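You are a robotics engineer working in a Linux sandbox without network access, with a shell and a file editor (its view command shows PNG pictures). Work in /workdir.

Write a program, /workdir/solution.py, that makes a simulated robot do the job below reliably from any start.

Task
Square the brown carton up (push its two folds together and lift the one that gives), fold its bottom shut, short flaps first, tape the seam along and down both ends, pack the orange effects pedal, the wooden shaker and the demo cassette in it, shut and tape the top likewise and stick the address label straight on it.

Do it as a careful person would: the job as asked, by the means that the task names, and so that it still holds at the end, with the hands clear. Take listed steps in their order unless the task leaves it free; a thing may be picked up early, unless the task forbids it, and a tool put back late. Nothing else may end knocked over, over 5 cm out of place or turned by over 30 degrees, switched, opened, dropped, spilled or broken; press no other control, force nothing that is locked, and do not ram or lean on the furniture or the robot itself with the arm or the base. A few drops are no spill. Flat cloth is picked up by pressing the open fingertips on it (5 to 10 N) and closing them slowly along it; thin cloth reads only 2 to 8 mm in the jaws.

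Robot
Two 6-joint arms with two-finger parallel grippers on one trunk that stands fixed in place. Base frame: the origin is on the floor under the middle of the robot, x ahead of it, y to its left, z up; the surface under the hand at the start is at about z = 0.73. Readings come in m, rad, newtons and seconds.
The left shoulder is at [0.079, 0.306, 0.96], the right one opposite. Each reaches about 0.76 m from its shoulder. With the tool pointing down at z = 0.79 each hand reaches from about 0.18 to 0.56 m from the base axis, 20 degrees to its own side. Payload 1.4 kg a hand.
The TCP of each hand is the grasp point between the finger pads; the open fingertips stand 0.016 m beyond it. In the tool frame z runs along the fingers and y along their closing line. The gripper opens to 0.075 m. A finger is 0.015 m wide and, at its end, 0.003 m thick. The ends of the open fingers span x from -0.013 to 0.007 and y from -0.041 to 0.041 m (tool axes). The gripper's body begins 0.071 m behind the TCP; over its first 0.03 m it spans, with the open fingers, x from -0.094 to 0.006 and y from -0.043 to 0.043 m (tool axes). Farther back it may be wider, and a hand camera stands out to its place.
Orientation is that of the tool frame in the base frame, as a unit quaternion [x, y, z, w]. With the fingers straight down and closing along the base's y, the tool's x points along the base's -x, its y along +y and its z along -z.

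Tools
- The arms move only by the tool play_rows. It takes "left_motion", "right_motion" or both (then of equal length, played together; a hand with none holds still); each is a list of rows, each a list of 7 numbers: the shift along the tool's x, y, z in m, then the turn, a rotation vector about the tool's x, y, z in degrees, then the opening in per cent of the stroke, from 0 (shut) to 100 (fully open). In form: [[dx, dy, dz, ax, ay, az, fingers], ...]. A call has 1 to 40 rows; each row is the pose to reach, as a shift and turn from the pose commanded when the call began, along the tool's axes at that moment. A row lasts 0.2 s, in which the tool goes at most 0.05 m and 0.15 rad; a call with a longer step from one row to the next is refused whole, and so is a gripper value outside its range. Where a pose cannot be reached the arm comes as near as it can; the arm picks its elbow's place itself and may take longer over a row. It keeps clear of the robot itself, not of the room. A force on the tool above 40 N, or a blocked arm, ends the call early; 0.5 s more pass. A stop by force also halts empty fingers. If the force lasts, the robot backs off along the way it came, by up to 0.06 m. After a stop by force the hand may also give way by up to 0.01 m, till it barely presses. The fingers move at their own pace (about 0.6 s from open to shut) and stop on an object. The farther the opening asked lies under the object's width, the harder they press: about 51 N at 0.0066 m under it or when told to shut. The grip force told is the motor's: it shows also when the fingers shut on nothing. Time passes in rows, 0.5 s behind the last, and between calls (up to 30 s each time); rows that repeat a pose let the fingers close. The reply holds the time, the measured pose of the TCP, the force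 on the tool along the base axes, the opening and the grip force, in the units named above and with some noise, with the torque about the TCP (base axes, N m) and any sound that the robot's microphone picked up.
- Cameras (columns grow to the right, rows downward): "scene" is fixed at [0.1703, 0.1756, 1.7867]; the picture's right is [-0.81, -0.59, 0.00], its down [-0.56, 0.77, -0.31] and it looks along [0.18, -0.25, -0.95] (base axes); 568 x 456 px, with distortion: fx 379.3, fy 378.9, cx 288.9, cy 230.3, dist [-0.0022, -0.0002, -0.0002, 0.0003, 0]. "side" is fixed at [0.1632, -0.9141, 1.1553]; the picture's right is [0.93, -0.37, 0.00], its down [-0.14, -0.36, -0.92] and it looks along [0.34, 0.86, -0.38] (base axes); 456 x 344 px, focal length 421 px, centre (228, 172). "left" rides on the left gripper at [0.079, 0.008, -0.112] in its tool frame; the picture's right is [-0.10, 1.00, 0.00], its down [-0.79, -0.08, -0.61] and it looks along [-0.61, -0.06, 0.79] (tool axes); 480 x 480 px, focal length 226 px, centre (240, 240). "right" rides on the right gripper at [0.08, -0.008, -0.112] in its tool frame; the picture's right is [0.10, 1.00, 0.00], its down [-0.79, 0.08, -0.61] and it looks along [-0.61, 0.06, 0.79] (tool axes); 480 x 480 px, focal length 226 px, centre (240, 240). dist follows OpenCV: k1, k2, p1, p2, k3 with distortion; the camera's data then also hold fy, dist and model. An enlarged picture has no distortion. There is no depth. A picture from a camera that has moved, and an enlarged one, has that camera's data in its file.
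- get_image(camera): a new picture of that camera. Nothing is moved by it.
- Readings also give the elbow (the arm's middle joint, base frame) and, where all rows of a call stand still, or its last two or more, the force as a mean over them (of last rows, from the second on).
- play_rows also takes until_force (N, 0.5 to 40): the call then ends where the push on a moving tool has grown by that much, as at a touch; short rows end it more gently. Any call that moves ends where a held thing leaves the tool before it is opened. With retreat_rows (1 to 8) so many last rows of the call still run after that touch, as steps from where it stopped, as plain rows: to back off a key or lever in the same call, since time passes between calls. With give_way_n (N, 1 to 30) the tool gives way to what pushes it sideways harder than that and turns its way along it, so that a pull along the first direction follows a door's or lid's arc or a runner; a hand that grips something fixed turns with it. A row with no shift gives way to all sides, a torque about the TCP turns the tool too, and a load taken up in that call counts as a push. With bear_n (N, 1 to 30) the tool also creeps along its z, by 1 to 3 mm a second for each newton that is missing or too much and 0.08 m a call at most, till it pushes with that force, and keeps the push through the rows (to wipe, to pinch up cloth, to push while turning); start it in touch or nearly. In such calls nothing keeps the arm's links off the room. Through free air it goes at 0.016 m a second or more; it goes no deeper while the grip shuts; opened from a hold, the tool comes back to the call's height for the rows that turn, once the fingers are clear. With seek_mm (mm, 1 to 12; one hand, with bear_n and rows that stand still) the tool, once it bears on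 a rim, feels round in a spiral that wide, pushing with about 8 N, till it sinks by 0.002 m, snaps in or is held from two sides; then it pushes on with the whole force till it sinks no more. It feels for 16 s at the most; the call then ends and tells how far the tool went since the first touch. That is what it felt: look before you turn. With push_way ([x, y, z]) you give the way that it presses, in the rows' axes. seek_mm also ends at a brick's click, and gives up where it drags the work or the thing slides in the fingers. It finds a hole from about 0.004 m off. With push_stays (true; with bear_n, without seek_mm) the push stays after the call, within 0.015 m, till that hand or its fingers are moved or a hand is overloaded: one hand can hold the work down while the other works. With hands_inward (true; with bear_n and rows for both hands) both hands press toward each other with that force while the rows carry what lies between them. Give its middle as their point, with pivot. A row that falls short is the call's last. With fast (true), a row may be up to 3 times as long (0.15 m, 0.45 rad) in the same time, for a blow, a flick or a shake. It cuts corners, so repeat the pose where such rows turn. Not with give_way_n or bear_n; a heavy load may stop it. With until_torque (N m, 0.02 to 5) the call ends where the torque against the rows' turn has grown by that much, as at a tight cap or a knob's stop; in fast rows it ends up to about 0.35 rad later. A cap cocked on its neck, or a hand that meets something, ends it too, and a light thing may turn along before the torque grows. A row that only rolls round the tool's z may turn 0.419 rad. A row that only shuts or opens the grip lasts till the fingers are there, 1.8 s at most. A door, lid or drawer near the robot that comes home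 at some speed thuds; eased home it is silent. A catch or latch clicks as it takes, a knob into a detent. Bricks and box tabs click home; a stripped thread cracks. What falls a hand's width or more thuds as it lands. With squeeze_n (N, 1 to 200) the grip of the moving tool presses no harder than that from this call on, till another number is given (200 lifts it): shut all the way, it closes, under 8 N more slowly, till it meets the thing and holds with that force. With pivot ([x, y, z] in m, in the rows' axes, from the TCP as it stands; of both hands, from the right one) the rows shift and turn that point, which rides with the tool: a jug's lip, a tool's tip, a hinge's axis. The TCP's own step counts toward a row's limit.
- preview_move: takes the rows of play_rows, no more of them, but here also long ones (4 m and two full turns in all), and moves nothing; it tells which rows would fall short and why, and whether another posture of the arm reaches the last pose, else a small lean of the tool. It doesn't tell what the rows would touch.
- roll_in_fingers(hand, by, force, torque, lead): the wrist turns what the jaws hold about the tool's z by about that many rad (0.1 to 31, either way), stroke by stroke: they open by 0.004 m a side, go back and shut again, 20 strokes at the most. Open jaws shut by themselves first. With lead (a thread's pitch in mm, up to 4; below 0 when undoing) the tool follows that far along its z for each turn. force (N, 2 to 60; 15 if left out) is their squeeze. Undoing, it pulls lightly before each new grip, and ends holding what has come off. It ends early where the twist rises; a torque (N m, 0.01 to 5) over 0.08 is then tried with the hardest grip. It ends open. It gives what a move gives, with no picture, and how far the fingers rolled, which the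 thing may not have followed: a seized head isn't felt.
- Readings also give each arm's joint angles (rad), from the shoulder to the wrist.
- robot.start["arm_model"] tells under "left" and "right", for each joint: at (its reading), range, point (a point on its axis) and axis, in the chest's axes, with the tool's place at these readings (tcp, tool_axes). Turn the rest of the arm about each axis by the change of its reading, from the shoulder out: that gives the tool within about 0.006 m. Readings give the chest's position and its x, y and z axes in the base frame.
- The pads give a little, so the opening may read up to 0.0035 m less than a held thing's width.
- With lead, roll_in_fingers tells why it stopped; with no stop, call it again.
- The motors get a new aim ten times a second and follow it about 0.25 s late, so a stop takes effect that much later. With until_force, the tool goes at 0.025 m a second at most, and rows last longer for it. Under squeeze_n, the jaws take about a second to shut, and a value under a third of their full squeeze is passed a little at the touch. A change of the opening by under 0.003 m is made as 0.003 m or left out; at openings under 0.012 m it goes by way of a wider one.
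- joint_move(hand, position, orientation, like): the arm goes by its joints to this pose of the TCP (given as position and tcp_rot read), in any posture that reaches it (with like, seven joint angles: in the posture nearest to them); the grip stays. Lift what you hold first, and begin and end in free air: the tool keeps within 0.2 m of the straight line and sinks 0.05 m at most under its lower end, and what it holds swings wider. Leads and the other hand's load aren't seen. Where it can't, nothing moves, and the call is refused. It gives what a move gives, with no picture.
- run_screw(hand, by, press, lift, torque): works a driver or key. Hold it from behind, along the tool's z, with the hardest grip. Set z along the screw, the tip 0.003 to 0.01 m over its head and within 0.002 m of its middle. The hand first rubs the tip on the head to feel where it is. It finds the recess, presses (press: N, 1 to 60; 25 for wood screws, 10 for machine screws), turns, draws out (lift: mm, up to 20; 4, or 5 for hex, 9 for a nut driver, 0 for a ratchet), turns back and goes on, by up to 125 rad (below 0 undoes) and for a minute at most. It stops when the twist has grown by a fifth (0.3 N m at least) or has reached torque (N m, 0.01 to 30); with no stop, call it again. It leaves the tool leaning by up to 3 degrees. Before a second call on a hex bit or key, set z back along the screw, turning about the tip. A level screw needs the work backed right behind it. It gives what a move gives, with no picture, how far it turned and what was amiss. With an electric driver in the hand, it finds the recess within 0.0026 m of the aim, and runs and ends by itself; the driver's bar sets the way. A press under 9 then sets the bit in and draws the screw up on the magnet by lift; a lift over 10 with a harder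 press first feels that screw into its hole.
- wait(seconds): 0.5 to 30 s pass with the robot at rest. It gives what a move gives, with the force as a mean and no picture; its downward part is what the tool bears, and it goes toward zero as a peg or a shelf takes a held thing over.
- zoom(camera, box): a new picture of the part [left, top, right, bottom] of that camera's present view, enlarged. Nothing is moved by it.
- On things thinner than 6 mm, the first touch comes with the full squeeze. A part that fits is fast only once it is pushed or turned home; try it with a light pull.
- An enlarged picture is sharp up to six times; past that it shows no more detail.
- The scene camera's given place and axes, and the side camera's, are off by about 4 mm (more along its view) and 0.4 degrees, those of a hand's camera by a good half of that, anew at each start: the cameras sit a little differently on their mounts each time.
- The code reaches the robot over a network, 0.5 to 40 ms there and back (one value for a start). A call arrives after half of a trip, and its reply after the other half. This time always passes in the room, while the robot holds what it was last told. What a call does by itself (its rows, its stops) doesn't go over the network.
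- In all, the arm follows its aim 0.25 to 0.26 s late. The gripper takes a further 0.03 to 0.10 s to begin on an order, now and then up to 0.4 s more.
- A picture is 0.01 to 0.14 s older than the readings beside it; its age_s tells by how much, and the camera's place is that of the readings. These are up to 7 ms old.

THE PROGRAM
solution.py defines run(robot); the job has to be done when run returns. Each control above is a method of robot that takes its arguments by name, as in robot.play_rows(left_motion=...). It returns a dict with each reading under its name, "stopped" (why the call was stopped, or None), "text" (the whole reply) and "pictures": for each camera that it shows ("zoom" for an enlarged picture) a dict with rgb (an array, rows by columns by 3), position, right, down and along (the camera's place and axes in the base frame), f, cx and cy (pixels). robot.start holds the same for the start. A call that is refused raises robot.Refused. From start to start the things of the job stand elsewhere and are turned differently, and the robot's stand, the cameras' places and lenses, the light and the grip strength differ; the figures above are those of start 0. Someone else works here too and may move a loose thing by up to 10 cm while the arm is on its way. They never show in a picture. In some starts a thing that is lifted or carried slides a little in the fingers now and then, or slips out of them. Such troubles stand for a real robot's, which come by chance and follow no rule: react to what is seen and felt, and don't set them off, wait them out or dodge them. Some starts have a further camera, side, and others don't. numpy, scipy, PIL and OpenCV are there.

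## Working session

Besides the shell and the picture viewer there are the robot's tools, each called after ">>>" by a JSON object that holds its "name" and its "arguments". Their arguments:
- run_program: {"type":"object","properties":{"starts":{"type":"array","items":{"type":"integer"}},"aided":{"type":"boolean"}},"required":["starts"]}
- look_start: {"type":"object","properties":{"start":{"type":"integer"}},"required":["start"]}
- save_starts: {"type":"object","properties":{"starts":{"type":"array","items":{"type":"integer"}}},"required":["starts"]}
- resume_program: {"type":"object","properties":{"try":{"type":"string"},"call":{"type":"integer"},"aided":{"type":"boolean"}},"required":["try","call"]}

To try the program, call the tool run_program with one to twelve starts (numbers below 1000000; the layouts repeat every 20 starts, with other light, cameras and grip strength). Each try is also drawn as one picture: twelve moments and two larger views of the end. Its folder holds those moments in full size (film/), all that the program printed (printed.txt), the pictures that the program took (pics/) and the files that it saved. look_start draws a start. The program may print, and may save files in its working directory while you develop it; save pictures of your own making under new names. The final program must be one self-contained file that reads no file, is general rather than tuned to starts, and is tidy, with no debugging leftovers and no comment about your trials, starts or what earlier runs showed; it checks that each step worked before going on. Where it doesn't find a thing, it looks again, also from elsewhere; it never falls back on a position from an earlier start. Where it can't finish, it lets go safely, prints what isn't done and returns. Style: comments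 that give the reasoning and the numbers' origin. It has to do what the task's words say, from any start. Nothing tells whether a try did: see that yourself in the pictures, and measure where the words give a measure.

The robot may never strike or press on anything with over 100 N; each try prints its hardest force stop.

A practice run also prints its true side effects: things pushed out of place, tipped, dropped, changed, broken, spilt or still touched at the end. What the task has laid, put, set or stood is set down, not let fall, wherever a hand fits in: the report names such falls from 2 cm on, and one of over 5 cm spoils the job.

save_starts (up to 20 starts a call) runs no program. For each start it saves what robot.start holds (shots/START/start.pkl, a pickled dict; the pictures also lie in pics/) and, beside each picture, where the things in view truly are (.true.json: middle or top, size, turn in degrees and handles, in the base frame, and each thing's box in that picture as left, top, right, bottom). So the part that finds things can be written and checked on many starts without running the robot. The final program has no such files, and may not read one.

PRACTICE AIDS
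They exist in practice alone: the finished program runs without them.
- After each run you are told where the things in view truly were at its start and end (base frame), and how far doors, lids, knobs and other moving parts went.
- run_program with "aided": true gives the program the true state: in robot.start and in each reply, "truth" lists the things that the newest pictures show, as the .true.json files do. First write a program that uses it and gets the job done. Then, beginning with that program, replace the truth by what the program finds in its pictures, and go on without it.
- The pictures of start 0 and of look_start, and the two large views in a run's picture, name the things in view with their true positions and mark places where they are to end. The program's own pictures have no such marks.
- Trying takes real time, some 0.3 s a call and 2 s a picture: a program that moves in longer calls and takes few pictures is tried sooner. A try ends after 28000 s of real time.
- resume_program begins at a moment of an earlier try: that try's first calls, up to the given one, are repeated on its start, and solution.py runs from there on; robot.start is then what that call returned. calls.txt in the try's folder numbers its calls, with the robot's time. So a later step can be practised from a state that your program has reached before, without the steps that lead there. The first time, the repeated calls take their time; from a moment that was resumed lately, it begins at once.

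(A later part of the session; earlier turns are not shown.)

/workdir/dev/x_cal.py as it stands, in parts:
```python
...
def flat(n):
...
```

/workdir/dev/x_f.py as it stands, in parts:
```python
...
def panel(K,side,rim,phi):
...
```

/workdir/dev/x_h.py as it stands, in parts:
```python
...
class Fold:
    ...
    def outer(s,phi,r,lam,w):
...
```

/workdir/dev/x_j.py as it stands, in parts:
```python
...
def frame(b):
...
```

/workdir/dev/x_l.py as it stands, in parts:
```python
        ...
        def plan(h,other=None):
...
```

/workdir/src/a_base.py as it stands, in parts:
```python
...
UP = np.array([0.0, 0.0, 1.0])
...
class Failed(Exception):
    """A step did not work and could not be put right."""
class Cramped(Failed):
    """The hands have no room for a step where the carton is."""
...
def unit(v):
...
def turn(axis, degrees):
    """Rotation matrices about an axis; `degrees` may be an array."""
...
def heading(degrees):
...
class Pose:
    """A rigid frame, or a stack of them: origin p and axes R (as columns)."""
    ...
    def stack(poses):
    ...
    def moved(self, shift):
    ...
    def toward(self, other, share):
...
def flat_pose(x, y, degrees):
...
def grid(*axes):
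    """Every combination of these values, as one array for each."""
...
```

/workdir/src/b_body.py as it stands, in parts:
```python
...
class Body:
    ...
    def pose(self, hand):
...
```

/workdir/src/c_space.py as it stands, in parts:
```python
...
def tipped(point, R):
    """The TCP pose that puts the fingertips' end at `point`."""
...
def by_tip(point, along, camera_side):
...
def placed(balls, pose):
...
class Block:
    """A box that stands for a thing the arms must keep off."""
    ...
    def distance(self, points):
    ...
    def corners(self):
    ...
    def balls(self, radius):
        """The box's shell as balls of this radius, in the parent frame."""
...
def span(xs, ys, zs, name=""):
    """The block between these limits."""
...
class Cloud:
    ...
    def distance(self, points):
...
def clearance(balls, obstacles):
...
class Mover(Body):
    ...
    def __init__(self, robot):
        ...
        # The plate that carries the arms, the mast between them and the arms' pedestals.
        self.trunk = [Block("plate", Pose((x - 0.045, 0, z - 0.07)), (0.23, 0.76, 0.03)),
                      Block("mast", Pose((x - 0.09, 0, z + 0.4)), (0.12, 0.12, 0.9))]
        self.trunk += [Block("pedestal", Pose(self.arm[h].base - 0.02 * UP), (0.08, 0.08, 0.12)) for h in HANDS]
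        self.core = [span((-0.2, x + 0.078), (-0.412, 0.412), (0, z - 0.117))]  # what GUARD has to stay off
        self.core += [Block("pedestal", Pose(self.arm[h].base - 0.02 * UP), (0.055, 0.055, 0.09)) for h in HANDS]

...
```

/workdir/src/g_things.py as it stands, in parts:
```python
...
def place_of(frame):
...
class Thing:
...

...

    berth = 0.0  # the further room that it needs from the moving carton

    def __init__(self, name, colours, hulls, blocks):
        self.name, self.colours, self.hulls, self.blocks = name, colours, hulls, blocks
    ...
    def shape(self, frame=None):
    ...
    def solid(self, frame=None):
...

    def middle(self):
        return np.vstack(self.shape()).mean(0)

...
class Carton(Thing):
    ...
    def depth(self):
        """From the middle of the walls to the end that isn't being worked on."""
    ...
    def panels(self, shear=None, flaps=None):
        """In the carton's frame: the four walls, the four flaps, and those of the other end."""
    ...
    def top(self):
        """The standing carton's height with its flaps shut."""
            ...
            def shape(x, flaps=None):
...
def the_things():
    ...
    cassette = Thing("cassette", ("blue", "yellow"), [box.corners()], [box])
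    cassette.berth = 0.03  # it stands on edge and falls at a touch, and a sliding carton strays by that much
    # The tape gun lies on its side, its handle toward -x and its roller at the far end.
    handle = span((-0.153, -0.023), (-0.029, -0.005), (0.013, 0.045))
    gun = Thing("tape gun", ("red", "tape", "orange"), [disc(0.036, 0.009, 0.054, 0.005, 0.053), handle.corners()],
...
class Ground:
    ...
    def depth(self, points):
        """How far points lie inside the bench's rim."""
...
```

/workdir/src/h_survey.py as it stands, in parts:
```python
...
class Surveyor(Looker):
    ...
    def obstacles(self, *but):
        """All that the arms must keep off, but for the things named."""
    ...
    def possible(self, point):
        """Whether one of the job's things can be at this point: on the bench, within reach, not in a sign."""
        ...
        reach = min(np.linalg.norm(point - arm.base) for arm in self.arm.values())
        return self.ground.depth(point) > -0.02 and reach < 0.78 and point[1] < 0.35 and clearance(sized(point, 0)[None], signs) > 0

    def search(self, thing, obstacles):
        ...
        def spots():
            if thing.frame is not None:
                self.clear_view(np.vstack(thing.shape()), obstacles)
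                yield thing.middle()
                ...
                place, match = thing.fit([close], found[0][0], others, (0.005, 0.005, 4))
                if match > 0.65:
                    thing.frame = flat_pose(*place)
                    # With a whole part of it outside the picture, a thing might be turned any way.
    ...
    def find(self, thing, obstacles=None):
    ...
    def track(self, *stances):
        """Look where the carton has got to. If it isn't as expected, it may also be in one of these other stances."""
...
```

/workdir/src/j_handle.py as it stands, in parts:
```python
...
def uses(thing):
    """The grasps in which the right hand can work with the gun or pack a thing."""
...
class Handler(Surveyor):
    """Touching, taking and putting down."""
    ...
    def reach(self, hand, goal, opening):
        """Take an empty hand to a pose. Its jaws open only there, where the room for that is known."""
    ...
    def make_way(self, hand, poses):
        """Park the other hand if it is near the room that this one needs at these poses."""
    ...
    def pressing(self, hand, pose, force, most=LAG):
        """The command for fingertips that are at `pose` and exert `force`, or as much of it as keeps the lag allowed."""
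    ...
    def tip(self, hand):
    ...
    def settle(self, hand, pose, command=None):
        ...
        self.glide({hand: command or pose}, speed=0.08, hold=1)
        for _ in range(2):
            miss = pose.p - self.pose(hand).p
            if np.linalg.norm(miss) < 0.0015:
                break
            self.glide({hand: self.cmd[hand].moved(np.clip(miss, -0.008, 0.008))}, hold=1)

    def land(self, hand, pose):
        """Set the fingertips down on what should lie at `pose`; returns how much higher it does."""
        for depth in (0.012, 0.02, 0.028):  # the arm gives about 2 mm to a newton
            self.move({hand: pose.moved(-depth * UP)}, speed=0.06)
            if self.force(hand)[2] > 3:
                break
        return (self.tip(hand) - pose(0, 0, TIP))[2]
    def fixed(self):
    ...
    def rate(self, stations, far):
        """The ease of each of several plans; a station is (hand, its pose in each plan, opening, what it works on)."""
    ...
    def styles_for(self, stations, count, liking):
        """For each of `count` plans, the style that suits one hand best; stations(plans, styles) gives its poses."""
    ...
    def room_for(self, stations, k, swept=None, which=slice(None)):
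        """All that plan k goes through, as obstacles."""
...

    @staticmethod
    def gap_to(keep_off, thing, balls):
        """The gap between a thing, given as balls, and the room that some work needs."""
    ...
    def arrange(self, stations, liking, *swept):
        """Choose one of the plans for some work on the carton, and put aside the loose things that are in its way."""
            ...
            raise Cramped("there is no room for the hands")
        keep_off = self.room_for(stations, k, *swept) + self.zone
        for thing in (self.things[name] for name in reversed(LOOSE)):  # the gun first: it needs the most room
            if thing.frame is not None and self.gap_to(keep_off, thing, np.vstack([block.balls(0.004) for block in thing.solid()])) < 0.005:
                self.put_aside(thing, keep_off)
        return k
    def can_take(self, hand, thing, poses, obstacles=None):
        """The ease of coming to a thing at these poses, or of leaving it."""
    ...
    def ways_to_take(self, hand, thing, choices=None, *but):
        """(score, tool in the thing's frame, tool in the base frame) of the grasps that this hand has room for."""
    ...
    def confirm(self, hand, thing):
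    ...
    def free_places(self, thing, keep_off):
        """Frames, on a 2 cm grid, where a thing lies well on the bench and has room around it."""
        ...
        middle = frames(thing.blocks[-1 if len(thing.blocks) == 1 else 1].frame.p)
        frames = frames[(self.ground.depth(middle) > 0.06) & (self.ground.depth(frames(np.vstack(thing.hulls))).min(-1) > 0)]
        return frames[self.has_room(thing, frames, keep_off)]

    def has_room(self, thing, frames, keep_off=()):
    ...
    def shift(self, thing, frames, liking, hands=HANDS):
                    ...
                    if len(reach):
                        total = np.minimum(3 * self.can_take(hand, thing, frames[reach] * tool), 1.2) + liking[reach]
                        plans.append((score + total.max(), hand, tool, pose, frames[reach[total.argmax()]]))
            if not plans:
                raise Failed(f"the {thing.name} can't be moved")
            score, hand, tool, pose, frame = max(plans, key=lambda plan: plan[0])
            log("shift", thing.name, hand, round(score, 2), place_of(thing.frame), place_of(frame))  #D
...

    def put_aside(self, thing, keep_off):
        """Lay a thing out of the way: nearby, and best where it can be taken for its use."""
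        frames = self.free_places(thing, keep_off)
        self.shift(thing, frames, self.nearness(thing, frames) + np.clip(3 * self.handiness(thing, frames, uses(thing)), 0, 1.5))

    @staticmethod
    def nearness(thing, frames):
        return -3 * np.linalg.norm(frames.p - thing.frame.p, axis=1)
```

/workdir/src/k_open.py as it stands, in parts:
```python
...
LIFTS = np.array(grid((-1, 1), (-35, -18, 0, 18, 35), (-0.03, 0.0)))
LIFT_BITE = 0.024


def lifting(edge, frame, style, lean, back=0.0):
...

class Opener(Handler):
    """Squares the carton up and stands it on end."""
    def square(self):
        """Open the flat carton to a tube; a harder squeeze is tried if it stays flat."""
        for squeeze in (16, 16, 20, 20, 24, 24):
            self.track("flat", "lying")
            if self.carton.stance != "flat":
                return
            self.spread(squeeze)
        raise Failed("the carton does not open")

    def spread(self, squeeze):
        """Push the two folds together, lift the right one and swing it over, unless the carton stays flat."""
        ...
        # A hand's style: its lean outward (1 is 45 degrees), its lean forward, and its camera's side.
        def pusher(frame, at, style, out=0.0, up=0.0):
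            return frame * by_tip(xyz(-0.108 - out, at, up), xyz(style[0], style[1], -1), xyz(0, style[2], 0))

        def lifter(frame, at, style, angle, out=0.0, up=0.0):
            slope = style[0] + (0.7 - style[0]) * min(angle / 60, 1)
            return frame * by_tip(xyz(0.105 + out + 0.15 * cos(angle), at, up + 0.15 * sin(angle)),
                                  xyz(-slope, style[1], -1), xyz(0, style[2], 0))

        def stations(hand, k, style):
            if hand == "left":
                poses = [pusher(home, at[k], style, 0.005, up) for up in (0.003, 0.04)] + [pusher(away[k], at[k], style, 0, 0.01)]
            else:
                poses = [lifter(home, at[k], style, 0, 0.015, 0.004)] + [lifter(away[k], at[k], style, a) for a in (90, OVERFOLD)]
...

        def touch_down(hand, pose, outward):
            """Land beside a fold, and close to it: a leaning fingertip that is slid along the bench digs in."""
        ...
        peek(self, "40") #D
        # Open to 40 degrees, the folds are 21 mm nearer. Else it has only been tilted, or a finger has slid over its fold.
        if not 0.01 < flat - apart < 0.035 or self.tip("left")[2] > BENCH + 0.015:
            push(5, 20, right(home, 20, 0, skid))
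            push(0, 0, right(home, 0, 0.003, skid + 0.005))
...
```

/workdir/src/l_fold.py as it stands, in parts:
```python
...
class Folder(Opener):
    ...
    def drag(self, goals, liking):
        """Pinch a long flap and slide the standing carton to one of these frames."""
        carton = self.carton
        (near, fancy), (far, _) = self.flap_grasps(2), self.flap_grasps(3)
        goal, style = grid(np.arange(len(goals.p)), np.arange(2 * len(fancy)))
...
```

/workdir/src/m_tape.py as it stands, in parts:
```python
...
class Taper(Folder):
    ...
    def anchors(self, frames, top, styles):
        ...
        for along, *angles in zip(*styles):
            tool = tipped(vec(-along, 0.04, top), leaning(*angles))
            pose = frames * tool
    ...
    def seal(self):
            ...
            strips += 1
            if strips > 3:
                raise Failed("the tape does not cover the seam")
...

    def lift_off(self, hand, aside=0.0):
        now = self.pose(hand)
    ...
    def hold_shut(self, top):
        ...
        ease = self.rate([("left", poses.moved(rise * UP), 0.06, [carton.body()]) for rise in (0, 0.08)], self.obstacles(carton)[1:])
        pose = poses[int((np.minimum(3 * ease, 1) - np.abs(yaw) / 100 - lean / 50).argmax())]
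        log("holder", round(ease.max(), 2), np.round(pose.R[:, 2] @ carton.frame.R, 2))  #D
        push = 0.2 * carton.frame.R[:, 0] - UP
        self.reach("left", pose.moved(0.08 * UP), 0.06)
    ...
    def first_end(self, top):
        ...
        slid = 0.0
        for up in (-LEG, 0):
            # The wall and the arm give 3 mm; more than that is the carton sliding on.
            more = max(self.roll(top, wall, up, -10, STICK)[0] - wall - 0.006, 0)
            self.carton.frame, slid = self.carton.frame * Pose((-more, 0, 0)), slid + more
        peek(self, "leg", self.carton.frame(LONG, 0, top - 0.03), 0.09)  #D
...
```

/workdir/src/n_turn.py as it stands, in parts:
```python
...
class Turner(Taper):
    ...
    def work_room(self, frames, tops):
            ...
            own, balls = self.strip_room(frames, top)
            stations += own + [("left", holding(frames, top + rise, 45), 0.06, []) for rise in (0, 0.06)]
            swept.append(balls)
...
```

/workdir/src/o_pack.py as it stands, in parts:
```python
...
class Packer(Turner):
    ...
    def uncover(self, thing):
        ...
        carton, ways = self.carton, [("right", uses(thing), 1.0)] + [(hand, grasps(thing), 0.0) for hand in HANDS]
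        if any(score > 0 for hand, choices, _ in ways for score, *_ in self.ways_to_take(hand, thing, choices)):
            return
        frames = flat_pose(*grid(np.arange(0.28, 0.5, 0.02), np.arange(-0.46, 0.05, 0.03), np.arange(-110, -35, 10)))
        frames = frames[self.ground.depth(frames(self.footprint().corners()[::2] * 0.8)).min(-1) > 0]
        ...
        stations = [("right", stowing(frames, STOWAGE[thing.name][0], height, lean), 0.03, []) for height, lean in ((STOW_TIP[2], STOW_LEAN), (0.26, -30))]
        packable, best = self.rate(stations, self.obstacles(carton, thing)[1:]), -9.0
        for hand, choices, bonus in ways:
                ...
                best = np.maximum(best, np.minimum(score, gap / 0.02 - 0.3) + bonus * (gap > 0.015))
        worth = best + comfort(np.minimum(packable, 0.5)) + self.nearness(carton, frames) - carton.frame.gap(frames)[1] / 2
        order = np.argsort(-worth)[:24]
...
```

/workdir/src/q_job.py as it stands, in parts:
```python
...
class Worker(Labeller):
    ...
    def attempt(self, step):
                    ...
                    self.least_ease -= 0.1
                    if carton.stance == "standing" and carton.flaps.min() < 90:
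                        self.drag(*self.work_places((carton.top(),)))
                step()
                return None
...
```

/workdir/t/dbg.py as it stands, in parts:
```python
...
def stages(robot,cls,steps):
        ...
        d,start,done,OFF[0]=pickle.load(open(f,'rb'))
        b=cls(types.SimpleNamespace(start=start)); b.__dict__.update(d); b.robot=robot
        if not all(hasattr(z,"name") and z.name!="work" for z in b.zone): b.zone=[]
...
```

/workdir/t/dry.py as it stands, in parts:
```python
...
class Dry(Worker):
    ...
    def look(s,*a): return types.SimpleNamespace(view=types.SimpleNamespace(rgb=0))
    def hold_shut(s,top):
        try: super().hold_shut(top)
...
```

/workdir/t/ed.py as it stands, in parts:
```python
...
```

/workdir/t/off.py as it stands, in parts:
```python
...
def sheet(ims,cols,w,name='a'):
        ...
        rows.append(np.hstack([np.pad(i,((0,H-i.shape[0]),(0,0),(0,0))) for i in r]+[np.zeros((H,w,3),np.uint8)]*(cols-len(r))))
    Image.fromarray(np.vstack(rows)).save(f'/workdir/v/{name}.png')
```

```bash
cd /workdir; for r in 090_start5 093_start4 097_start9; do echo == $r; grep -n -B12 -E "Slipped|self.lost" runs/$r/log.txt | grep -v -E "File|\^|~|  self\.|raise" | cut -c1-170 | head -16; done; grep -l "left the tool" runs/0[5-9]*/log.txt runs/100*/log.txt | wc -l; for d in runs/0[5-9]* runs/100*; do [ -f $d/log.txt ] && awk -v d=$d '/taken/{t=$0; n=NR} /left the tool/{ if (t!="" && NR-n<4) print d, t, "|", substr($0,1,40)}' $d/log.txt; done | cut -c1-200; grep -c taken runs/09[5-9]*/log.txt runs/100*/log.txt | awk -F: '{s+=$2} END {print s, NR}'
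```

```text
== 090_start5
108-confirm tape gun 0.85 [ 6.  -3.6 -0.1]
109-[225 t=378] taken tape gun right 0.022 [ 0.26  0.   -0.97]
110-confirm tape gun 0.98 [ 4.3 -0.7 -1. ]
111-[241 t=404] taken tape gun right 0.022 [ 0.26  0.   -0.97]
112-[243 t=414]   !! stopped in row 5 (right hand): the held thing left the tool; the commanded pose is now the measured one
113-c/j_handle.py", line 79, in travel
114-    super().travel(hand, goal, obstacles, speed)
121:a_base.Slipped: a move was stopped: stopped in row 5 (right hand): the held thing left the tool; the commanded pose is now the measured one
== 093_start4
134-[276 t=492] roll [  85. -163.   78.    1.    7.] [  75.   18. -166.] [0. 0. 4.]
135-[277 t=492] peek top th=88 bbf=23 fbf=-9 lbf=95 rbf=88 [0.297, 0.285, 0.956] 0 100
136-anchor [0.97] [  0.03 -45.    65.   -60.  ]
137-[278 t=497]   !! stopped in row 21 (left hand): the force on the tool passed its limit at 49 N (the readings are from after the
140-    super().travel(hand, goal, obstacles, speed)
== 097_start9
196-shift cassette right 2.75 [ 0.5821 -0.2729 92.1033] [ 0.56 -0.36 75.  ]
197-resync right 0.016 0.04
198-resync right 0.085 0.3
199-[529 t=960]   !! ["right hand out of reach, approached as far as the arm can: row 31 (row 31: the arm would meet the robot's body; short by 0.037 m and 0.105 rad)"]
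200-resync right 0.078 0.24
201-TROUBLE ile "/workdir/src/o_pack.py", line 15, in pack
40
runs/088_start5 [255 t=402] taken tape gun right 0.022 [ 0.26 -0.   -0.97] | [271 t=428]   !! stopped in row 6 (right
runs/090_start5 [241 t=404] taken tape gun right 0.022 [ 0.26  0.   -0.97] | [243 t=414]   !! stopped in row 5 (right
runs/093_start19 [384 t=702] taken shaker left 0.0352 [-0.5   0.   -0.87] | [385 t=705]   !! stopped in row 9 (left 
runs/093_start4 [251 t=428] taken tape gun right 0.0218 [ 0.26 -0.   -0.97] | [255 t=445]   !! stopped in row 12 (left
runs/097_start15 [422 t=843] taken shaker right 0.0355 [ 0.22 -0.   -0.98] | [423 t=845]   !! stopped in row 7 (right
134 31
```

```bash
cd /workdir/t; cat > e1.py <<'EOT'
from ed import sub
sub('c_space.py',
 (('        self.trunk = [Block("plate"','        self.core = [span'),
  '''        self.trunk = [span((x - 0.16, x + 0.1), (-0.412, 0.412), (z - 0.17, z - 0.117), "plate"),
                      Block("mast", Pose((x - 0.09, 0, z + 0.36)), (0.12, 0.12, 0.96))]
        self.trunk += [Block("pedestal", Pose(self.arm[h].base - 0.04 * UP), (0.08, 0.08, 0.16)) for h in HANDS]
'''))
sub('j_handle.py',
 ('''        for depth in (0.012, 0.02, 0.028):  # the arm gives about 2 mm to a newton
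            self.move({hand: pose.moved(-depth * UP)}, speed=0.06)
            if self.force(hand)[2] > 3:
''','''        for depth in (0.01, 0.018, 0.028):  # the arm gives about 2 mm to a newton
            if self.move({hand: pose.moved(-depth * UP)}, speed=0.04) or self.force(hand)[2] > 3:
'''))
sub('h_survey.py',('self.ground.depth(point) > -0.02','self.ground.depth(point) > 0.005'),
 ('                if match > 0.65:\n','                if match > thing.least_match and self.possible(thing.middle(flat_pose(*place))):\n'))
sub('g_things.py',
 ('''    berth = 0.0  # the further room that it needs from the moving carton
''','''    berth = 0.0  # the further room that it needs from the moving carton
    least_match = 0.65
'''),
 ('''    def middle(self):
        return np.vstack(self.shape()).mean(0)''','''    def middle(self, frame=None):
        return np.vstack(self.shape(frame)).mean(0)'''),
 ('''strays by that much
''','''strays by that much
    cassette.least_match = 0.5  # seen from above, its sides are dull; nothing else is blue
'''))
sub('k_open.py',
 ('''        for squeeze in (16, 16, 20, 20, 24, 24):
            self.track("flat", "lying")
            if self.carton.stance != "flat":
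                return
            self.spread(squeeze)
        raise Failed("the carton does not open")
''','''        for squeeze in (16, 16, 16, 20, 20, 24, 24):
            self.track("flat", "lying")
            if self.carton.stance != "flat":
                return
            if self.headroom(self.carton.frame) < 0.012:
                self.lay_out()
            self.spread(squeeze)
        raise Failed("the carton does not open")

    def headroom(self, frames):
        """The gap between the walls of the flat carton, as they rise, and what hangs over the bench."""
        lying = copy.copy(self.carton)
        lying.stance = "lying"
        walls = np.vstack([panel.balls(0.01) for shear in (15, 30, 50, 70, 90) for panel in lying.panels(shear)[1::2]])
        return clearance(placed(walls, frames), self.fixed() + self.trunk) + 0.005

    def lay_out(self):
        """Slide the flat carton into the open, toward the middle of what both hands reach."""
        carton = self.carton
        frames = flat_pose(*grid(np.arange(0.34, 0.49, 0.02), np.arange(-0.28, -0.03, 0.02), place_of(carton.frame)[2]))
        liking = (2 * np.minimum(self.headroom(frames) / 0.035, 1) + 15 * np.minimum(self.ground.depth(carton.middle(frames)) - 0.12, 0)
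                  + self.nearness(carton, frames) - 3 * np.linalg.norm(frames.p[:, :2] - (0.4, -0.14), axis=1))
        order = np.argsort(-liking)[:24]
        self.slide(frames[order], liking[order])

    def slide(self, goals, liking):
        """Press on the top of the flat or shut carton with the open right hand, and slide it to one of these frames."""
        carton, box = self.carton, self.carton.blocks[0]
        goal, azimuth, lean = grid(np.arange(len(goals.p)), np.arange(0, 360, 30), np.arange(-30, 31, 15))
        tools = tipped(box.frame(0, 0, box.half[2]), aim(heading(azimuth) * sin(lean)[:, None] - np.outer(cos(lean), UP), heading(azimuth)))
        start, end = carton.frame * tools, goals[goal] * tools
        ways = [Pose.stack([carton.frame.toward(frame, share) for frame in goals]) for share in (0, 0.25, 0.5, 0.75, 1)]
        swept = np.concatenate([placed(box.balls(0.012), way) for way in ways[2::2]], 1)
        k = self.arrange([("right", pose.moved(rise * UP), 0.06, []) for pose in (start, end) for rise in (0, 0.04)],
                         liking[goal] - np.abs(lean) / 100, swept, goal)
        log("drag", place_of(carton.frame), place_of(goals[goal[k]]), azimuth[k], lean[k])  #D
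        self.make_way("right", Pose.stack([start[k], end[k]]))
        self.reach("right", start[k].moved(0.04 * UP), 0.06)
        if self.confirm("right", carton):
            # The pads hold with more than their load, the bench with 0.3 of it.
            pull = 0.3 * (SLIDE_PRESS + 1) * unit(end[k].p - start[k].p)
            self.move({"right": [start[k], self.pressing("right", start[k], -SLIDE_PRESS * UP)]}, speed=0.06, hold=1)
            self.move({"right": [self.pressing("right", way[goal[k]] * tools[k], pull - SLIDE_PRESS * UP) for way in ways]},
                      speed=0.05, spin=15, hold=2)
            peek(self, f"slid {np.round(1000 * (self.pose('right').p - end[k].p))} {self.force('right')}")  #D
            self.lift_off("right")
            carton.frame = goals[goal[k]]
            self.track()

    def lift_off(self, hand, aside=0.0):
        now = self.pose(hand)
        self.move({hand: [now, now.moved(0.04 * (UP + aside))]}, speed=0.07)
'''),
 ('LIFT_BITE = 0.024\n','LIFT_BITE = 0.024\nSLIDE_PRESS = 6.0  # N\n'),
 ('''        # Open to 40 degrees, the folds are 21 mm nearer. Else it has only been tilted, or a finger has slid over its fold.
        if not 0.01 < flat - apart < 0.035 or self.tip("left")[2] > BENCH + 0.015:
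''','''        # Open to 40 degrees, the folds are 21 mm nearer and the right one is 0.1 m up.
        # Else the carton has only been tilted or is caught, or a finger has slid over its fold.
        if not 0.01 < flat - apart < 0.035 or self.tip("left")[2] > BENCH + 0.015 or self.tip("right")[2] < BENCH + 0.075:
'''))
sub('g_things.py',('return np.vstack(self.shape(frame)).mean(0)','return (frame or self.frame)(np.vstack(self.hulls).mean(0))'))
sub('l_fold.py',
 ('''        """Pinch a long flap and slide the standing carton to one of these frames."""
        carton = self.carton
''','''        """Slide the standing carton to one of these frames, by a long flap where they stand up."""
        carton = self.carton
        if carton.flaps.min() == 90:
            return self.slide(goals, liking)
'''))
sub('m_tape.py',
 (('    def lift_off(self, hand','    def hold_shut'),''),
 ('vec(-along, 0.04, top)','vec(-along, 0.046, top)'),
 ('if strips > 3:','if strips > 4:'),
 ('(np.minimum(3 * ease, 1) - np.abs(yaw) / 100 - lean / 50)','(np.minimum(5 * ease, 1) - np.abs(yaw) / 100 - lean / 30)'),
 ('push = 0.2 * carton.frame.R[:, 0] - UP','push = 0.25 * carton.frame.R[:, 0] - UP'),
 ('''        for up in (-LEG, 0):
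            # The wall and the arm give 3 mm; more than that is the carton sliding on.
            more = max(self.roll(top, wall, up, -10, STICK)[0] - wall - 0.006, 0)
''','''        for up, force in ((-LEG, STICK + 1.5), (0, STICK + 0.5)):  # the tape's end has to take hold
            # The wall and the arm give 3 mm; more than that is the carton sliding on.
            more = max(self.roll(top, wall, up, -10, force)[0] - wall - 0.007, 0)
'''))
sub('n_turn.py',('holding(frames, top + rise, 45), 0.06, []) for rise in (0, 0.06)','holding(frames, top + rise, 42), 0.06, []) for rise in (0, 0.08)'))
sub('o_pack.py',
 ('''        if any(score > 0 for hand, choices, _ in ways for score, *_ in self.ways_to_take(hand, thing, choices)):
            return
''','''        for _ in range(2):
            if any(score > 0 for hand, choices, _ in ways for score, *_ in self.ways_to_take(hand, thing, choices)):
                return
            self.find(thing)
'''),
 ('self.obstacles(carton, thing)[1:]), -9.0','self.obstacles(carton, thing)[1:]), np.full(len(frames.p), -9.0)'),
 ('''        worth = best + comfort''','''        if best.max() == -9:
            raise Failed(f"the {thing.name} is out of both hands' reach")
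        worth = best + comfort'''))
sub('q_job.py',
 ('''                    if carton.stance == "standing" and carton.flaps.min() < 90:
                        self.drag(*self.work_places((carton.top(),)))
''','''                    if carton.stance == "standing":
                        self.drag(*self.work_places((carton.top(),)))
                    elif carton.stance == "flat":
                        self.lay_out()
'''))
EOT
python3 e1.py; grep -n "push [0-9.]* 40 " ../runs/09[5-9]*/log.txt ../runs/100*/log.txt | grep -v " w " | awk '{print $NF}' | tr '\n' ' '; python3 dry.py 11 13 16 6 12 2
```

```text
] 0.101] 0.104] 0.107] 0.201] 0.002] ] 0.003] 0.013] 0.029] 0.069] 0.071] ] 0.103] 0.105] 0.112] 0.114] 0.107] 0.075] 0.103] 0.099] 0.105] 0.071] 0.059] 0.101] 0.091] 0.102] 0.107] 0.092] 0.094] 0.101] 13:0 BAD 63s 178MB |square ssette:r3.49->(300,-460,-15) drag->(340,-140,-71) TROUBLE:base.Failed: the tape gun can't be moved TROUBLE:base.Failed: the tape gun can't be moved TROUBLE:base.Failed: the tape gun can't be moved TROUBLE:base.Failed: the tape gun can't be moved FAILED arr arrange put_aside shift: the tape gun can't be moved @(340,-140,-71)
11:0 ok 64s 159MB |square ssette:r3.42->(300,120,0) spread0.06,0.08,0 |stand @(420,-200,-58) |turn @(409,-205,-58) |pedal  pedal:l2.68->(260,40,75) |shaker shaker:l3.01->(360,20,15)
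6:0 ok 43s 132MB |square spread0.03,0.0,0 |stand @(400,-200,-62) |turn @(388,-204,-62) |cassette ssette:r2.32->(560,-360,75) |close2 drag->(440,-200,-54)
16:0 ok 56s 177MB |square {r:pedestal.11:1.50 r:pedestal.11:1.55 r:joint51.46 r:joint51.45 swept (0.0, 'sign')} [arr 0.0] pe gun:r4.02->(360,-620,15) ssette:r4.13->(540,-180,-75) drag->(340,-200,-58) spread0.06,0.0,12 |stand @(380,-240,-66) |turn [arr 0.17] drag->(400,-260,-62) @(400,-260,-62) |shaker uncover0.28/-0.87/1.0 drag->(400,-280,-60) shaker:l0.99->(300,-20,60) |close2 drag->(400,-260,-62) |tidy pe gun:r3.0->(368,-578,11)
12:0 ok 64s 180MB |square pe gun:r3.15->(300,-460,-75) ssette:r3.58->(440,-520,60)  pedal:r1.71->(420,-360,75) spread0.09,-0.04,0 |stand @(400,-160,-62) |close1 drag->(460,-120,-54) |turn drag->(460,-80,-50) @(460,-80,-50) |shaker shaker:l2.46->(280,-180,-60) |tidy pe gun:r2.42->(296,-332,-44)
   !! out of reach ['left'] -0.28
2:0 ok 56s 181MB |square pe gun:r2.67->(560,-520,-15)  pedal:l3.0->(280,220,60) spread0.09,0.04,0 |stand @(420,-220,-58) |close1 [arr 0.16] |seal1 pe gun:r3.48->(540,-460,45) |turn drag->(420,-200,-58) @(420,-200,-58) |shaker shaker:l3.86->(320,160,45) |cassette uncover3.54/2.55/1.0 drag->(380,-250,-60) |close2 drag->(460,-160,-50) |tidy pe gun:r2.84->(474,-451,-3)
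```

```bash
cd /workdir/t; sed -i 's/b=cls(types.SimpleNamespace(start=start)); b.__dict__.update(d)/b=cls(types.SimpleNamespace(start=start)); d.pop("trunk"); b.__dict__.update(d)/' ckl.py dbg.py; sed -i 's/self.tip("right")\[2\] < BENCH + 0.075/self.tip("right")[2] < BENCH + 0.08/' ../src/k_open.py; python3 dry.py 11 13 16 6 12 2 14 0
```

```text
13:0 BAD 43s 177MB |square ssette:r3.49->(300,-460,-15) drag->(340,-140,-71) TROUBLE:base.Failed: the tape gun can't be moved TROUBLE:base.Failed: the tape gun can't be moved TROUBLE:base.Failed: the tape gun can't be moved TROUBLE:base.Failed: the tape gun can't be moved FAILED arr arrange put_aside shift: the tape gun can't be moved @(340,-140,-71)
11:0 BAD 52s 166MB |square pe gun:r4.37->(420,-560,30) ssette:r3.42->(300,120,-15) drag->(400,-180,-111) {l:label.3:-0.30 l:label.3:0.17 l:label.3:1.18 r:near0.94 r:pedestal.8:1.40 r:pedestal.8:1.47 swept (0.07, 'label')} [arr -0.3] TROUBLE:.Cramped: there is no room for the hands drag->(400,-160,-111) {l:label.4:-0.33 l:label.4:0.02 l:label.3:0.72 r:near0.94 r:pedestal.8:1.42 r:pedestal.8:1.47 swept (-0.27, 'label')} [arr -0.33] TROUBLE:.Cramped: there is no room for the hands drag->(400,-160,-111) {l:label.4:-0.33 l:label.4:0.02 l:label.3:0.72 r:near0.94 r:pedestal.8:1.42 r:pedestal.8:1.47 swept (-0.27, 'label')} [arr -0.33] TROUBLE:.Cramped: there is no room for the hands drag->(400,-160,-111) {l:label.4:-0.33 l:label.4:0.02 l:label.3:0.72 r:near0.94 r:pedestal.8:1.42 r:pedestal.8:1.47 swept (-0.27, 'label')} [arr -0.33] TROUBLE:.Cramped: there is no room for the hands FAILED spread spread arr arrange: there is no room for the hands @(400,-160,-111)
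   !! out of reach ['right'] -0.44
   !! out of reach ['right'] -0.3
16:0 BAD 39s 187MB |square pe gun:r-0.35->(640,-100,45) ssette:r2.46->(520,-500,75) spread0.09,0.08,12 |stand @(380,-240,-66) |seal1 TROUBLE:base.Failed: the tape gun can't be moved TROUBLE:base.Failed: the tape gun can't be moved TROUBLE:base.Failed: the tape gun can't be moved TROUBLE:base.Failed: the tape gun can't be moved FAILED tape tape fetch shift: the tape gun can't be moved @(380,-240,-66)
6:0 BAD 66s 135MB |square drag->(420,-120,-118) {l:label.3:-0.61 l:label.3:0.05 l:label.3:0.23 r:core0.76 r:pedestal.8:1.48 r:pedestal.8:1.48 swept (-0.43, 'label')} [arr -0.61] TROUBLE:.Cramped: there is no room for the hands drag->(420,-120,-118) {l:label.3:-0.61 l:label.3:0.05 l:label.3:0.23 r:core0.76 r:pedestal.8:1.48 r:pedestal.8:1.48 swept (-0.43, 'label')} [arr -0.61] TROUBLE:.Cramped: there is no room for the hands drag->(420,-120,-118) {l:label.3:-0.61 l:label.3:0.05 l:label.3:0.23 r:core0.76 r:pedestal.8:1.48 r:pedestal.8:1.48 swept (-0.43, 'label')} [arr -0.61] TROUBLE:.Cramped: there is no room for the hands drag->(420,-120,-118) {l:label.3:-0.61 l:label.3:0.05 l:label.3:0.23 r:core0.76 r:pedestal.8:1.48 r:pedestal.8:1.48 swept (-0.43, 'label')} [arr -0.61] TROUBLE:.Cramped: there is no room for the hands FAILED spread spread arr arrange: there is no room for the hands @(420,-120,-118)
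12:0 ok 81s 180MB |square pe gun:r3.15->(300,-460,-75) ssette:r3.58->(440,-520,60)  pedal:r1.71->(420,-360,75) spread0.09,-0.04,0 |stand @(400,-160,-62) |close1 drag->(460,-120,-54) |turn drag->(460,-80,-50) @(460,-80,-50) |shaker shaker:l2.46->(280,-180,-60) |tidy pe gun:r2.42->(296,-332,-44)
   !! out of reach ['left'] -0.28
2:0 ok 71s 181MB |square pe gun:r2.67->(560,-520,-15)  pedal:l3.0->(280,220,60) spread0.09,0.04,0 |stand @(420,-220,-58) |close1 [arr 0.16] |seal1 pe gun:r3.48->(540,-460,45) |turn drag->(420,-200,-58) @(420,-200,-58) |shaker shaker:l3.86->(320,160,45) |cassette uncover3.54/2.55/1.0 drag->(380,-250,-60) |close2 drag->(460,-160,-50) |tidy pe gun:r2.84->(474,-451,-3)
   !! out of reach ['right'] -0.1
   !! out of reach ['right'] -0.05
14:0 ok 71s 182MB |square pe gun:r3.98->(560,-540,-90) spread0.09,0.04,12 |stand @(380,-220,-66) |turn drag->(400,-240,-62) @(400,-240,-62) |pedal  pedal:l3.4->(300,0,60) |shaker shaker:r2.5->(280,40,-30) |cassette ssette:r1.73->(320,0,-15) |tidy pe gun:r2.77->(388,-557,2)
0:0 ok 64s 187MB |square pe gun:r2.53->(580,-600,0) spread0.06,-0.04,0 |stand @(380,-220,-66) |seal1 pe gun:r3.55->(500,-540,45) |turn drag->(420,-220,-58) @(420,-220,-58) |cassette ssette:r2.2->(320,-420,-75) |tidy pe gun:r2.89->(508,-523,7)/workdir/src/a_base.py:45: RuntimeWarning: invalid value encountered in divide
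  return v / np.linalg.norm(v, axis=-1, keepdims=True)
/workdir/src/a_base.py:45: RuntimeWarning: invalid value encountered in divide
  return v / np.linalg.norm(v, axis=-1, keepdims=True)
```

```bash
cd /workdir/t; cat > e1.py <<'EOT'
from ed import sub
sub('k_open.py',
 ('''class Opener(Handler):''','''def pusher(frame, at, style, out=0.0, up=0.0):
    """The left hand at its fold. A style is the lean outward (1 is 45 degrees), the lean forward, and the camera's side."""
    return frame * by_tip(xyz(-0.108 - out, at, up), xyz(style[0], style[1], -1), xyz(0, style[2], 0))


def lifter(frame, at, style, angle, out=0.0, up=0.0):
    """The right hand at its fold, with the carton opened by this angle."""
    slope = style[0] + (0.7 - style[0]) * min(angle / 60, 1)
    return frame * by_tip(xyz(0.105 + out + 0.15 * cos(angle), at, up + 0.15 * sin(angle)), xyz(-slope, style[1], -1), xyz(0, style[2], 0))


class Opener(Handler):'''),
 (('    def headroom(self','    def slide(self'),'''    def tube(self, shears, which):
        """As balls: some of the lying carton's panels, at these angles between its walls."""
        lying = copy.copy(self.carton)
        lying.stance = "lying"
        return np.vstack([panel.balls(0.012) for shear in shears for panel in lying.panels(shear)[which]])

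    def headroom(self, frames):
        """The gap between the walls of the flat carton, as they rise, and what hangs over the bench."""
        return clearance(placed(self.tube((20, 35, 60, 90), slice(None)), frames), self.fixed() + self.trunk) + 0.005

    def lay_out(self):
        """Slide the flat carton into the open, to where the hands have room to square it."""
        carton = self.carton
        x, y, twist = grid(np.arange(0.3, 0.52, 0.03), np.arange(-0.35, 0.0, 0.03), (-15, 0, 15))
        frames = flat_pose(x, y, place_of(carton.frame)[2] + twist)
        liking = (np.minimum(self.headroom(frames) / 0.015, 2) + 15 * np.minimum(self.ground.depth(carton.middle(frames)) - 0.12, 0)
                  + self.nearness(carton, frames) - np.abs(twist) / 60)
        which, slide = grid(np.argsort(-liking)[:90], (0.0, 0.06))
        home = frames[which]
        _, stations, fancy, swept = self.plan_spread(home, home * Pose(xyz(slide, 0, 0)), 0.004 + 0 * slide)
        k = self.arrange(stations, fancy + liking[which], np.concatenate([swept, placed(carton.blocks[0].balls(0.012), home)], 1))
        self.slide(home[k:k + 1], vec(0))

'''),
 (('    def spread(self, squeeze)','        def touch_down'),'''    def plan_spread(self, home, away, at):
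        """For plans that open the carton at `home`, swing it over at `away` and push at these places along its folds:
        each hand's styles, the stations, the liking, and the balls that the tube goes through."""
        def stations(hand, k, style):
            if hand == "left":
                poses = [pusher(home[k], at[k], style, 0.005, up) for up in (0.003, 0.04)] + [pusher(away[k], at[k], style, 0, 0.01)]
            else:
                poses = [lifter(home[k], at[k], style, 0, 0.015, 0.004)] + [lifter(away[k], at[k], style, a) for a in (90, OVERFOLD)]
            return [(hand, pose, 0.006, []) for pose in poses]

        styles = np.array(grid((1.0, 0.7, 0.4), (-0.5, -0.1, 0.3, 0.6, 0.9, 1.3), (-1, 1)))
        fancy = -(1 - styles[0]) - 0.3 * np.abs(styles[1] - 0.45) - 0.15 * (styles[2] > 0)
        flat_enough = {"left": 0, "right": -9 * (styles[0] < 0.7)}  # the right fingers have to get under their fold
        chosen = {h: self.styles_for(lambda k, i: stations(h, k, styles[:, i]), len(at), fancy + flat_enough[h]) for h in HANDS}
        mouth = away * Pose((0.01, -RIM - FLAP, 2 * SHORT))
        liftable = np.max([self.rate([("right", lifting(mouth, away, style, 45, back), 0.04, []) for back in (0, 0.04)], self.fixed())
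                           for style in LIFTS.T], 0)
        liking = (fancy[chosen["left"]] + fancy[chosen["right"]] - 5 * np.abs(at - 0.004) - 1.5 * np.linalg.norm(away.p - home.p, axis=1)
                  + 1.5 * np.minimum(liftable, 0.6) + 15 * np.minimum(self.ground.depth(away.p) - 0.09, 0))
        tube = np.vstack([self.tube((100, OVERFOLD), slice(0, None, 4)), self.tube([80], slice(1, None, 4))])
        return ({h: styles[:, chosen[h]] for h in HANDS}, [station for h in HANDS for station in stations(h, slice(None), styles[:, chosen[h]])],
                liking, placed(tube, away))

    def spread(self, squeeze):
        """Push the two folds together, lift the right one and swing it over, unless the carton stays flat."""
        carton = self.carton
        # A plan: where along the folds (on the walls: a fingertip would wedge in the slots between the flaps), and how far
        # the tube is slid and turned before it is swung over, so that its left wall has room and its mouth can be reached.
        at, slide, ahead, twist = grid((-0.022, 0.004, 0.03), (0.0, 0.03, 0.06, 0.09), (-0.04, 0.0, 0.04, 0.08), (-12, 0, 12, 24))
        home, away, u = carton.frame, carton.frame * Pose(xyz(slide, ahead, 0), turn(UP, twist)), carton.frame.R[:, 0]
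        styles, stations, liking, swept = self.plan_spread(Pose.stack([home] * len(at)), away, at)
        k = self.arrange(stations, liking - np.abs(twist) / 80, swept)
        log("spread", at[k], styles["left"][:, k], styles["right"][:, k], slide[k], ahead[k], twist[k])  #D
        away = away[k]

        def left(frame, *offsets):
            return pusher(frame, at[k], styles["left"][:, k], *offsets)

        def right(frame, *offsets):
            return lifter(frame, at[k], styles["right"][:, k], *offsets)

'''),
 ('pull = 0.3 * (SLIDE_PRESS + 1) * unit(end[k].p - start[k].p)','way = end[k].p - start[k].p\n            pull = 0.3 * (SLIDE_PRESS + 1) * way / max(np.linalg.norm(way), 0.02)'),
 ('self.pressing("right", way[goal[k]] * tools[k], pull - SLIDE_PRESS * UP) for way in ways]','self.pressing("right", step[goal[k]] * tools[k], pull - SLIDE_PRESS * UP) for step in steps]'),
 ('ways = [Pose.stack([carton.frame.toward(frame, share) for frame in goals]) for share in (0, 0.25','steps = [Pose.stack([carton.frame.toward(frame, share) for frame in goals]) for share in (0, 0.25'),
 ('placed(box.balls(0.012), way) for way in ways[2::2]','placed(box.balls(0.012), step) for step in steps[2::2]'))
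EOT
python3 e1.py; grep -n "pusher" ../src/l_fold.py | head -3; python3 dry.py 11 13 16 6 12 14
```

```text
199:        def pusher(style, angle, gap=0.0):
204:            return [("right", pusher(style, carton.shear, gap), 0.0, right_wall) for gap in (0.03, 0)] + [("right", pusher(style, 105), 0.0, [])]
208:        self.reach("right", pusher(style[0], carton.shear, 0.03), 0.0)
13:0 ok 61s 173MB |square pe gun:r2.11->(640,-540,0) ssette:r3.46->(360,60,-15) drag->(360,-290,-71) spread0.03,0.0,0 |stand @(380,-240,-66) |seal1 pe gun:r3.56->(560,-540,-90) |turn drag->(440,-200,-50) @(440,-200,-50) |pedal  pedal:r1.9->(300,-340,-60) |tidy pe gun:r2.87->(396,-504,-1)
11:0 ok 63s 165MB |square pe gun:r4.16->(520,-540,-90) ssette:r3.42->(300,120,0) drag->(360,-320,-111) spread0.0,0.0,0 |stand @(400,-200,-62) |turn drag->(440,-200,-50) @(440,-200,-50) |pedal  pedal:l2.9->(260,40,90) |shaker shaker:l3.03->(340,20,45) |tidy pe gun:r3.0->(409,-519,20)
   !! out of reach ['right'] -0.02
16:0 BAD 37s 188MB |square pe gun:r-0.35->(640,-100,45) ssette:r2.4->(260,0,-75) drag->(360,-290,-73) spread0.06,0.0,0 |stand @(380,-240,-66) |seal1 TROUBLE:base.Failed: the tape gun can't be moved TROUBLE:base.Failed: the tape gun can't be moved TROUBLE:base.Failed: the tape gun can't be moved TROUBLE:base.Failed: the tape gun can't be moved FAILED tape tape fetch shift: the tape gun can't be moved @(380,-240,-66)
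6:0 ok 47s 165MB |square pe gun:r4.18->(540,-500,45) drag->(390,-230,-103) spread0.0,0.0,0 |stand @(400,-220,-62) |turn @(388,-224,-62) |cassette ssette:r2.13->(320,-440,-75) |close2 drag->(460,-180,-54) |tidy pe gun:r2.85->(434,-485,20)
12:0 BAD 52s 184MB |square pe gun:r1.21->(380,-560,-30) ssette:r2.33->(240,-420,-90)  pedal:r-4.26->(200,-120,-90) drag->(390,-110,-108) spread0.0,0.0,0 |stand @(420,-140,-58) |close1 drag->(440,-160,-58) |seal1 pe gun:r3.84->(400,-520,-90) |turn drag->(460,-80,-46) @(460,-80,-46) |pedal TROUBLE:ffects pedal is out of both hands' reach TROUBLE:ffects pedal is out of both hands' reach TROUBLE:ffects pedal is out of both hands' reach TROUBLE:ffects pedal is out of both hands' reach FAILED attempt <lambda> pack uncover: the effects pedal is out of both hands' reach @(460,-80,-46)
   !! out of reach ['right'] -0.1
   !! out of reach ['right'] -0.05
14:0 ok 49s 182MB |square pe gun:r3.98->(560,-540,-90) spread0.09,0.04,12 |stand @(380,-220,-66) |turn drag->(400,-240,-62) @(400,-240,-62) |pedal  pedal:l3.4->(300,0,60) |shaker shaker:r2.5->(280,40,-30) |cassette ssette:r1.73->(320,0,-15) |tidy pe gun:r2.77->(388,-557,2)
```

```bash
cd /workdir/t; cat > e1.py <<'EOT'
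from ed import sub
sub('k_open.py',
 ('''        return clearance(placed(self.tube((20, 35, 60, 90), slice(None)), frames), self.fixed() + self.trunk) + 0.005
''','''        balls = placed(self.tube((20, 35, 60, 90), slice(None)), frames)
        return np.minimum(clearance(balls, self.trunk) + 0.005, clearance(balls, self.fixed()) + 0.025)  # those are drawn larger
'''))
sub('j_handle.py',
 ('''        keep_off = self.room_for(stations, k, *swept) + self.zone
''','''        room = self.room_for(stations, k, *swept)
'''),
 ('self.gap_to(keep_off, thing, np.vstack([block.balls(0.004) for block in thing.solid()])) < 0.005:\n                self.put_aside(thing, keep_off)',
  'self.gap_to(room + self.zone, thing, np.vstack([block.balls(0.004) for block in thing.solid()])) < 0.005:\n                self.put_aside(thing, room)'),
 ('''        frames = frames[(self.ground.depth(middle) > 0.06) & (self.ground.depth(frames(np.vstack(thing.hulls))).min(-1) > 0)]
''','''        frames = frames[(self.ground.depth(middle) > 0.06) & (self.ground.depth(frames(np.vstack(thing.hulls))).min(-1) > 0)
                        & (self.trunk[0].distance(middle + 0.06 * UP) > 0.05)]
'''),
 ('''                        total = np.minimum(3 * self.can_take(hand, thing, frames[reach] * tool), 1.2) + liking[reach]
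                        plans.append((score + total.max(), hand, tool, pose, frames[reach[total.argmax()]]))
            if not plans:
                raise Failed(f"the {thing.name} can't be moved")
''','''                        ease = self.can_take(hand, thing, frames[reach] * tool)
                        total = np.where(ease > 0.03, np.minimum(3 * ease, 1.2) + liking[reach], -np.inf)
                        plans.append((score + total.max(), hand, tool, pose, frames[reach[total.argmax()]]))
            if max([plan[0] for plan in plans], default=-np.inf) == -np.inf:
                raise Cramped(f"the {thing.name} can't be moved")
'''),
 (('    def put_aside(self','    @staticmethod\n    def nearness'),'''    def put_aside(self, thing, room):
        """Lay a thing out of the way of this work and, if it can be done, of that to come: nearby, and best where it is handy."""
        for keep_off in (room + self.zone, room):
            if self.gap_to(keep_off, thing, np.vstack([block.balls(0.004) for block in thing.solid()])) > 0.005:
                return
            frames = self.free_places(thing, keep_off)
            with contextlib.suppress(*[Cramped] * (keep_off is not room)):
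                return self.shift(thing, frames, self.nearness(thing, frames) + np.clip(3 * self.handiness(thing, frames, uses(thing)), 0, 1.5))

'''),
 ('''            if thing.frame is not None and self.gap_to(room + self.zone, thing, np.vstack([block.balls(0.004) for block in thing.solid()])) < 0.005:
''','''            if thing.frame is not None:
'''))
EOT
python3 e1.py; sed -n 1,30p ../src/a_base.py; cat ../src/HEAD.txt
```

```text
import copy
import itertools
import re

import cv2
import numpy as np
from scipy import ndimage, optimize
from scipy.spatial import KDTree
from scipy.spatial.transform import Rotation

UP = np.array([0.0, 0.0, 1.0])
DEG = np.pi / 180
HANDS = ("left", "right")
BENCH = 0.73  # the bench's top. The arms are calibrated against it, so it is exact in the frame used here.
LAG = 0.09  # how far a hand may lag its command: from 0.1 m on, the robot takes the arm for blocked


class Failed(Exception):
    """A step did not work and could not be put right."""


class Cramped(Failed):
    """The hands have no room for a step where the carton is."""


class Slipped(Failed):
    """What a hand held has left it."""


def vec(*values):
"""Squares a flat carton up, tapes its bottom, packs three things, tapes its top and labels it.

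The file builds up in layers: geometry and the arms' kinematics; the robot's controls; planning round obstacles; seeing;
the things of the job; and then one class for each stage of the work. Lengths are in m, angles in degrees unless they
are a joint's, forces in N.
"""
```

```bash
cd /workdir/t; cat > e1.py <<'EOT'
from ed import sub
sub('j_handle.py',
 ('''                self.put_aside(thing, room)
''','''                try:
                    self.put_aside(thing, room + self.zone)
                except Cramped:  # then at least out of the way of the work at hand
                    self.put_aside(thing, room)
'''),
 (('    def put_aside(self','    @staticmethod\n    def nearness'),'''    def put_aside(self, thing, keep_off):
        """If a thing is in the way, lay it elsewhere: nearby, and best where it can be taken for its use."""
        if self.gap_to(keep_off, thing, np.vstack([block.balls(0.004) for block in thing.solid()])) < 0.005:
            frames = self.free_places(thing, keep_off)
            self.shift(thing, frames, self.nearness(thing, frames) + np.clip(3 * self.handiness(thing, frames, uses(thing)), 0, 1.5))

'''))
EOT
python3 e1.py; python3 dry.py 16 12
```

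```text
16:0 BAD 36s 186MB |square TROUBLE:ase.Cramped: the tape gun can't be moved TROUBLE:ase.Cramped: the tape gun can't be moved TROUBLE:ase.Cramped: the tape gun can't be moved TROUBLE:ase.Cramped: the tape gun can't be moved FAILED arr arrange put_aside shift: the tape gun can't be moved @(290,-271,-58)
12:0 ok 61s 161MB |square pe gun:r3.15->(300,-460,-75) ssette:r3.58->(440,-520,60)  pedal:r1.71->(420,-360,75) spread0.09,-0.04,0 |stand @(400,-160,-62) |close1 drag->(460,-120,-54) |turn drag->(460,-80,-50) @(460,-80,-50) |shaker shaker:l2.46->(280,-180,-60) |tidy pe gun:r2.42->(296,-332,-44)
```

```bash
cd /workdir/t; ls *.py | tr '\n' ' '; cat > top.py <<'EOT'
from dry import *
def top(b,name='a',extra=(),frames=None):
    S=900; im=np.full((int(0.85*S),int(1.3*S),3),255,np.uint8)
    px=lambda p:np.stack([(0.5-p[...,1])*S,(0.85-p[...,0])*S],-1).round().astype(np.int32)
    cv2.polylines(im,[px(b.ground.rim)],True,(0,160,0),2)
    for cl,col in extra:
        for tree,r in cl.trees:
            for p in tree.data:
                if p[2]-r<BENCH+0.07: cv2.circle(im,px(p).tolist(),int(r*S),col,-1)
    for o in b.obstacles()[1:]+b.trunk:
        cv2.polylines(im,[cv2.convexHull(px(o.corners()))],True,(0,0,0),1); cv2.putText(im,o.name[-8:],px(o.frame.p).tolist(),0,0.4,(0,0,200))
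    if frames is not None:
        for p in frames.p: cv2.circle(im,px(p).tolist(),2,(255,0,0),-1)
    cv2.imwrite(f'/workdir/v/{name}.png',im)
EOT
cat > p19.py <<'EOT'
from top import *
b=state(16); b.noise=np.random.default_rng(0); b.nz=0
def pa(s,thing,keep):
    if thing.name=='tape gun':
        fr=s.free_places(thing,keep); print(len(fr.p)); top(s,'a',[(k,c) for k,c in zip(keep[::-1],((230,230,200),(200,230,230),(255,200,200),(200,255,200)))],fr); sys.exit()
Handler.put_aside=pa
b.steps()[1][1]()
EOT
python3 p19.py
```

```text
a1.py a2.py a3.py ckl.py dbg.py dry.py e1.py e2.py e3.py ed.py f1.py f2.py f3.py f4.py f5.py fix.py hold.py map.py off.py offp.py p1.py p10.py p11.py p12.py p13.py p14.py p15.py p16.py p17.py p18.py p19.py p2.py p3.py p4.py p5.py p6.py p7.py p8.py p9.py q1.py q2.py q3.py q4.py q5.py r1.py r2.py r3.py r4.py r5.py r6.py r7.py r8.py r9.py s1.py s2.py s3.py s4.py v1.py v2.py 298
```

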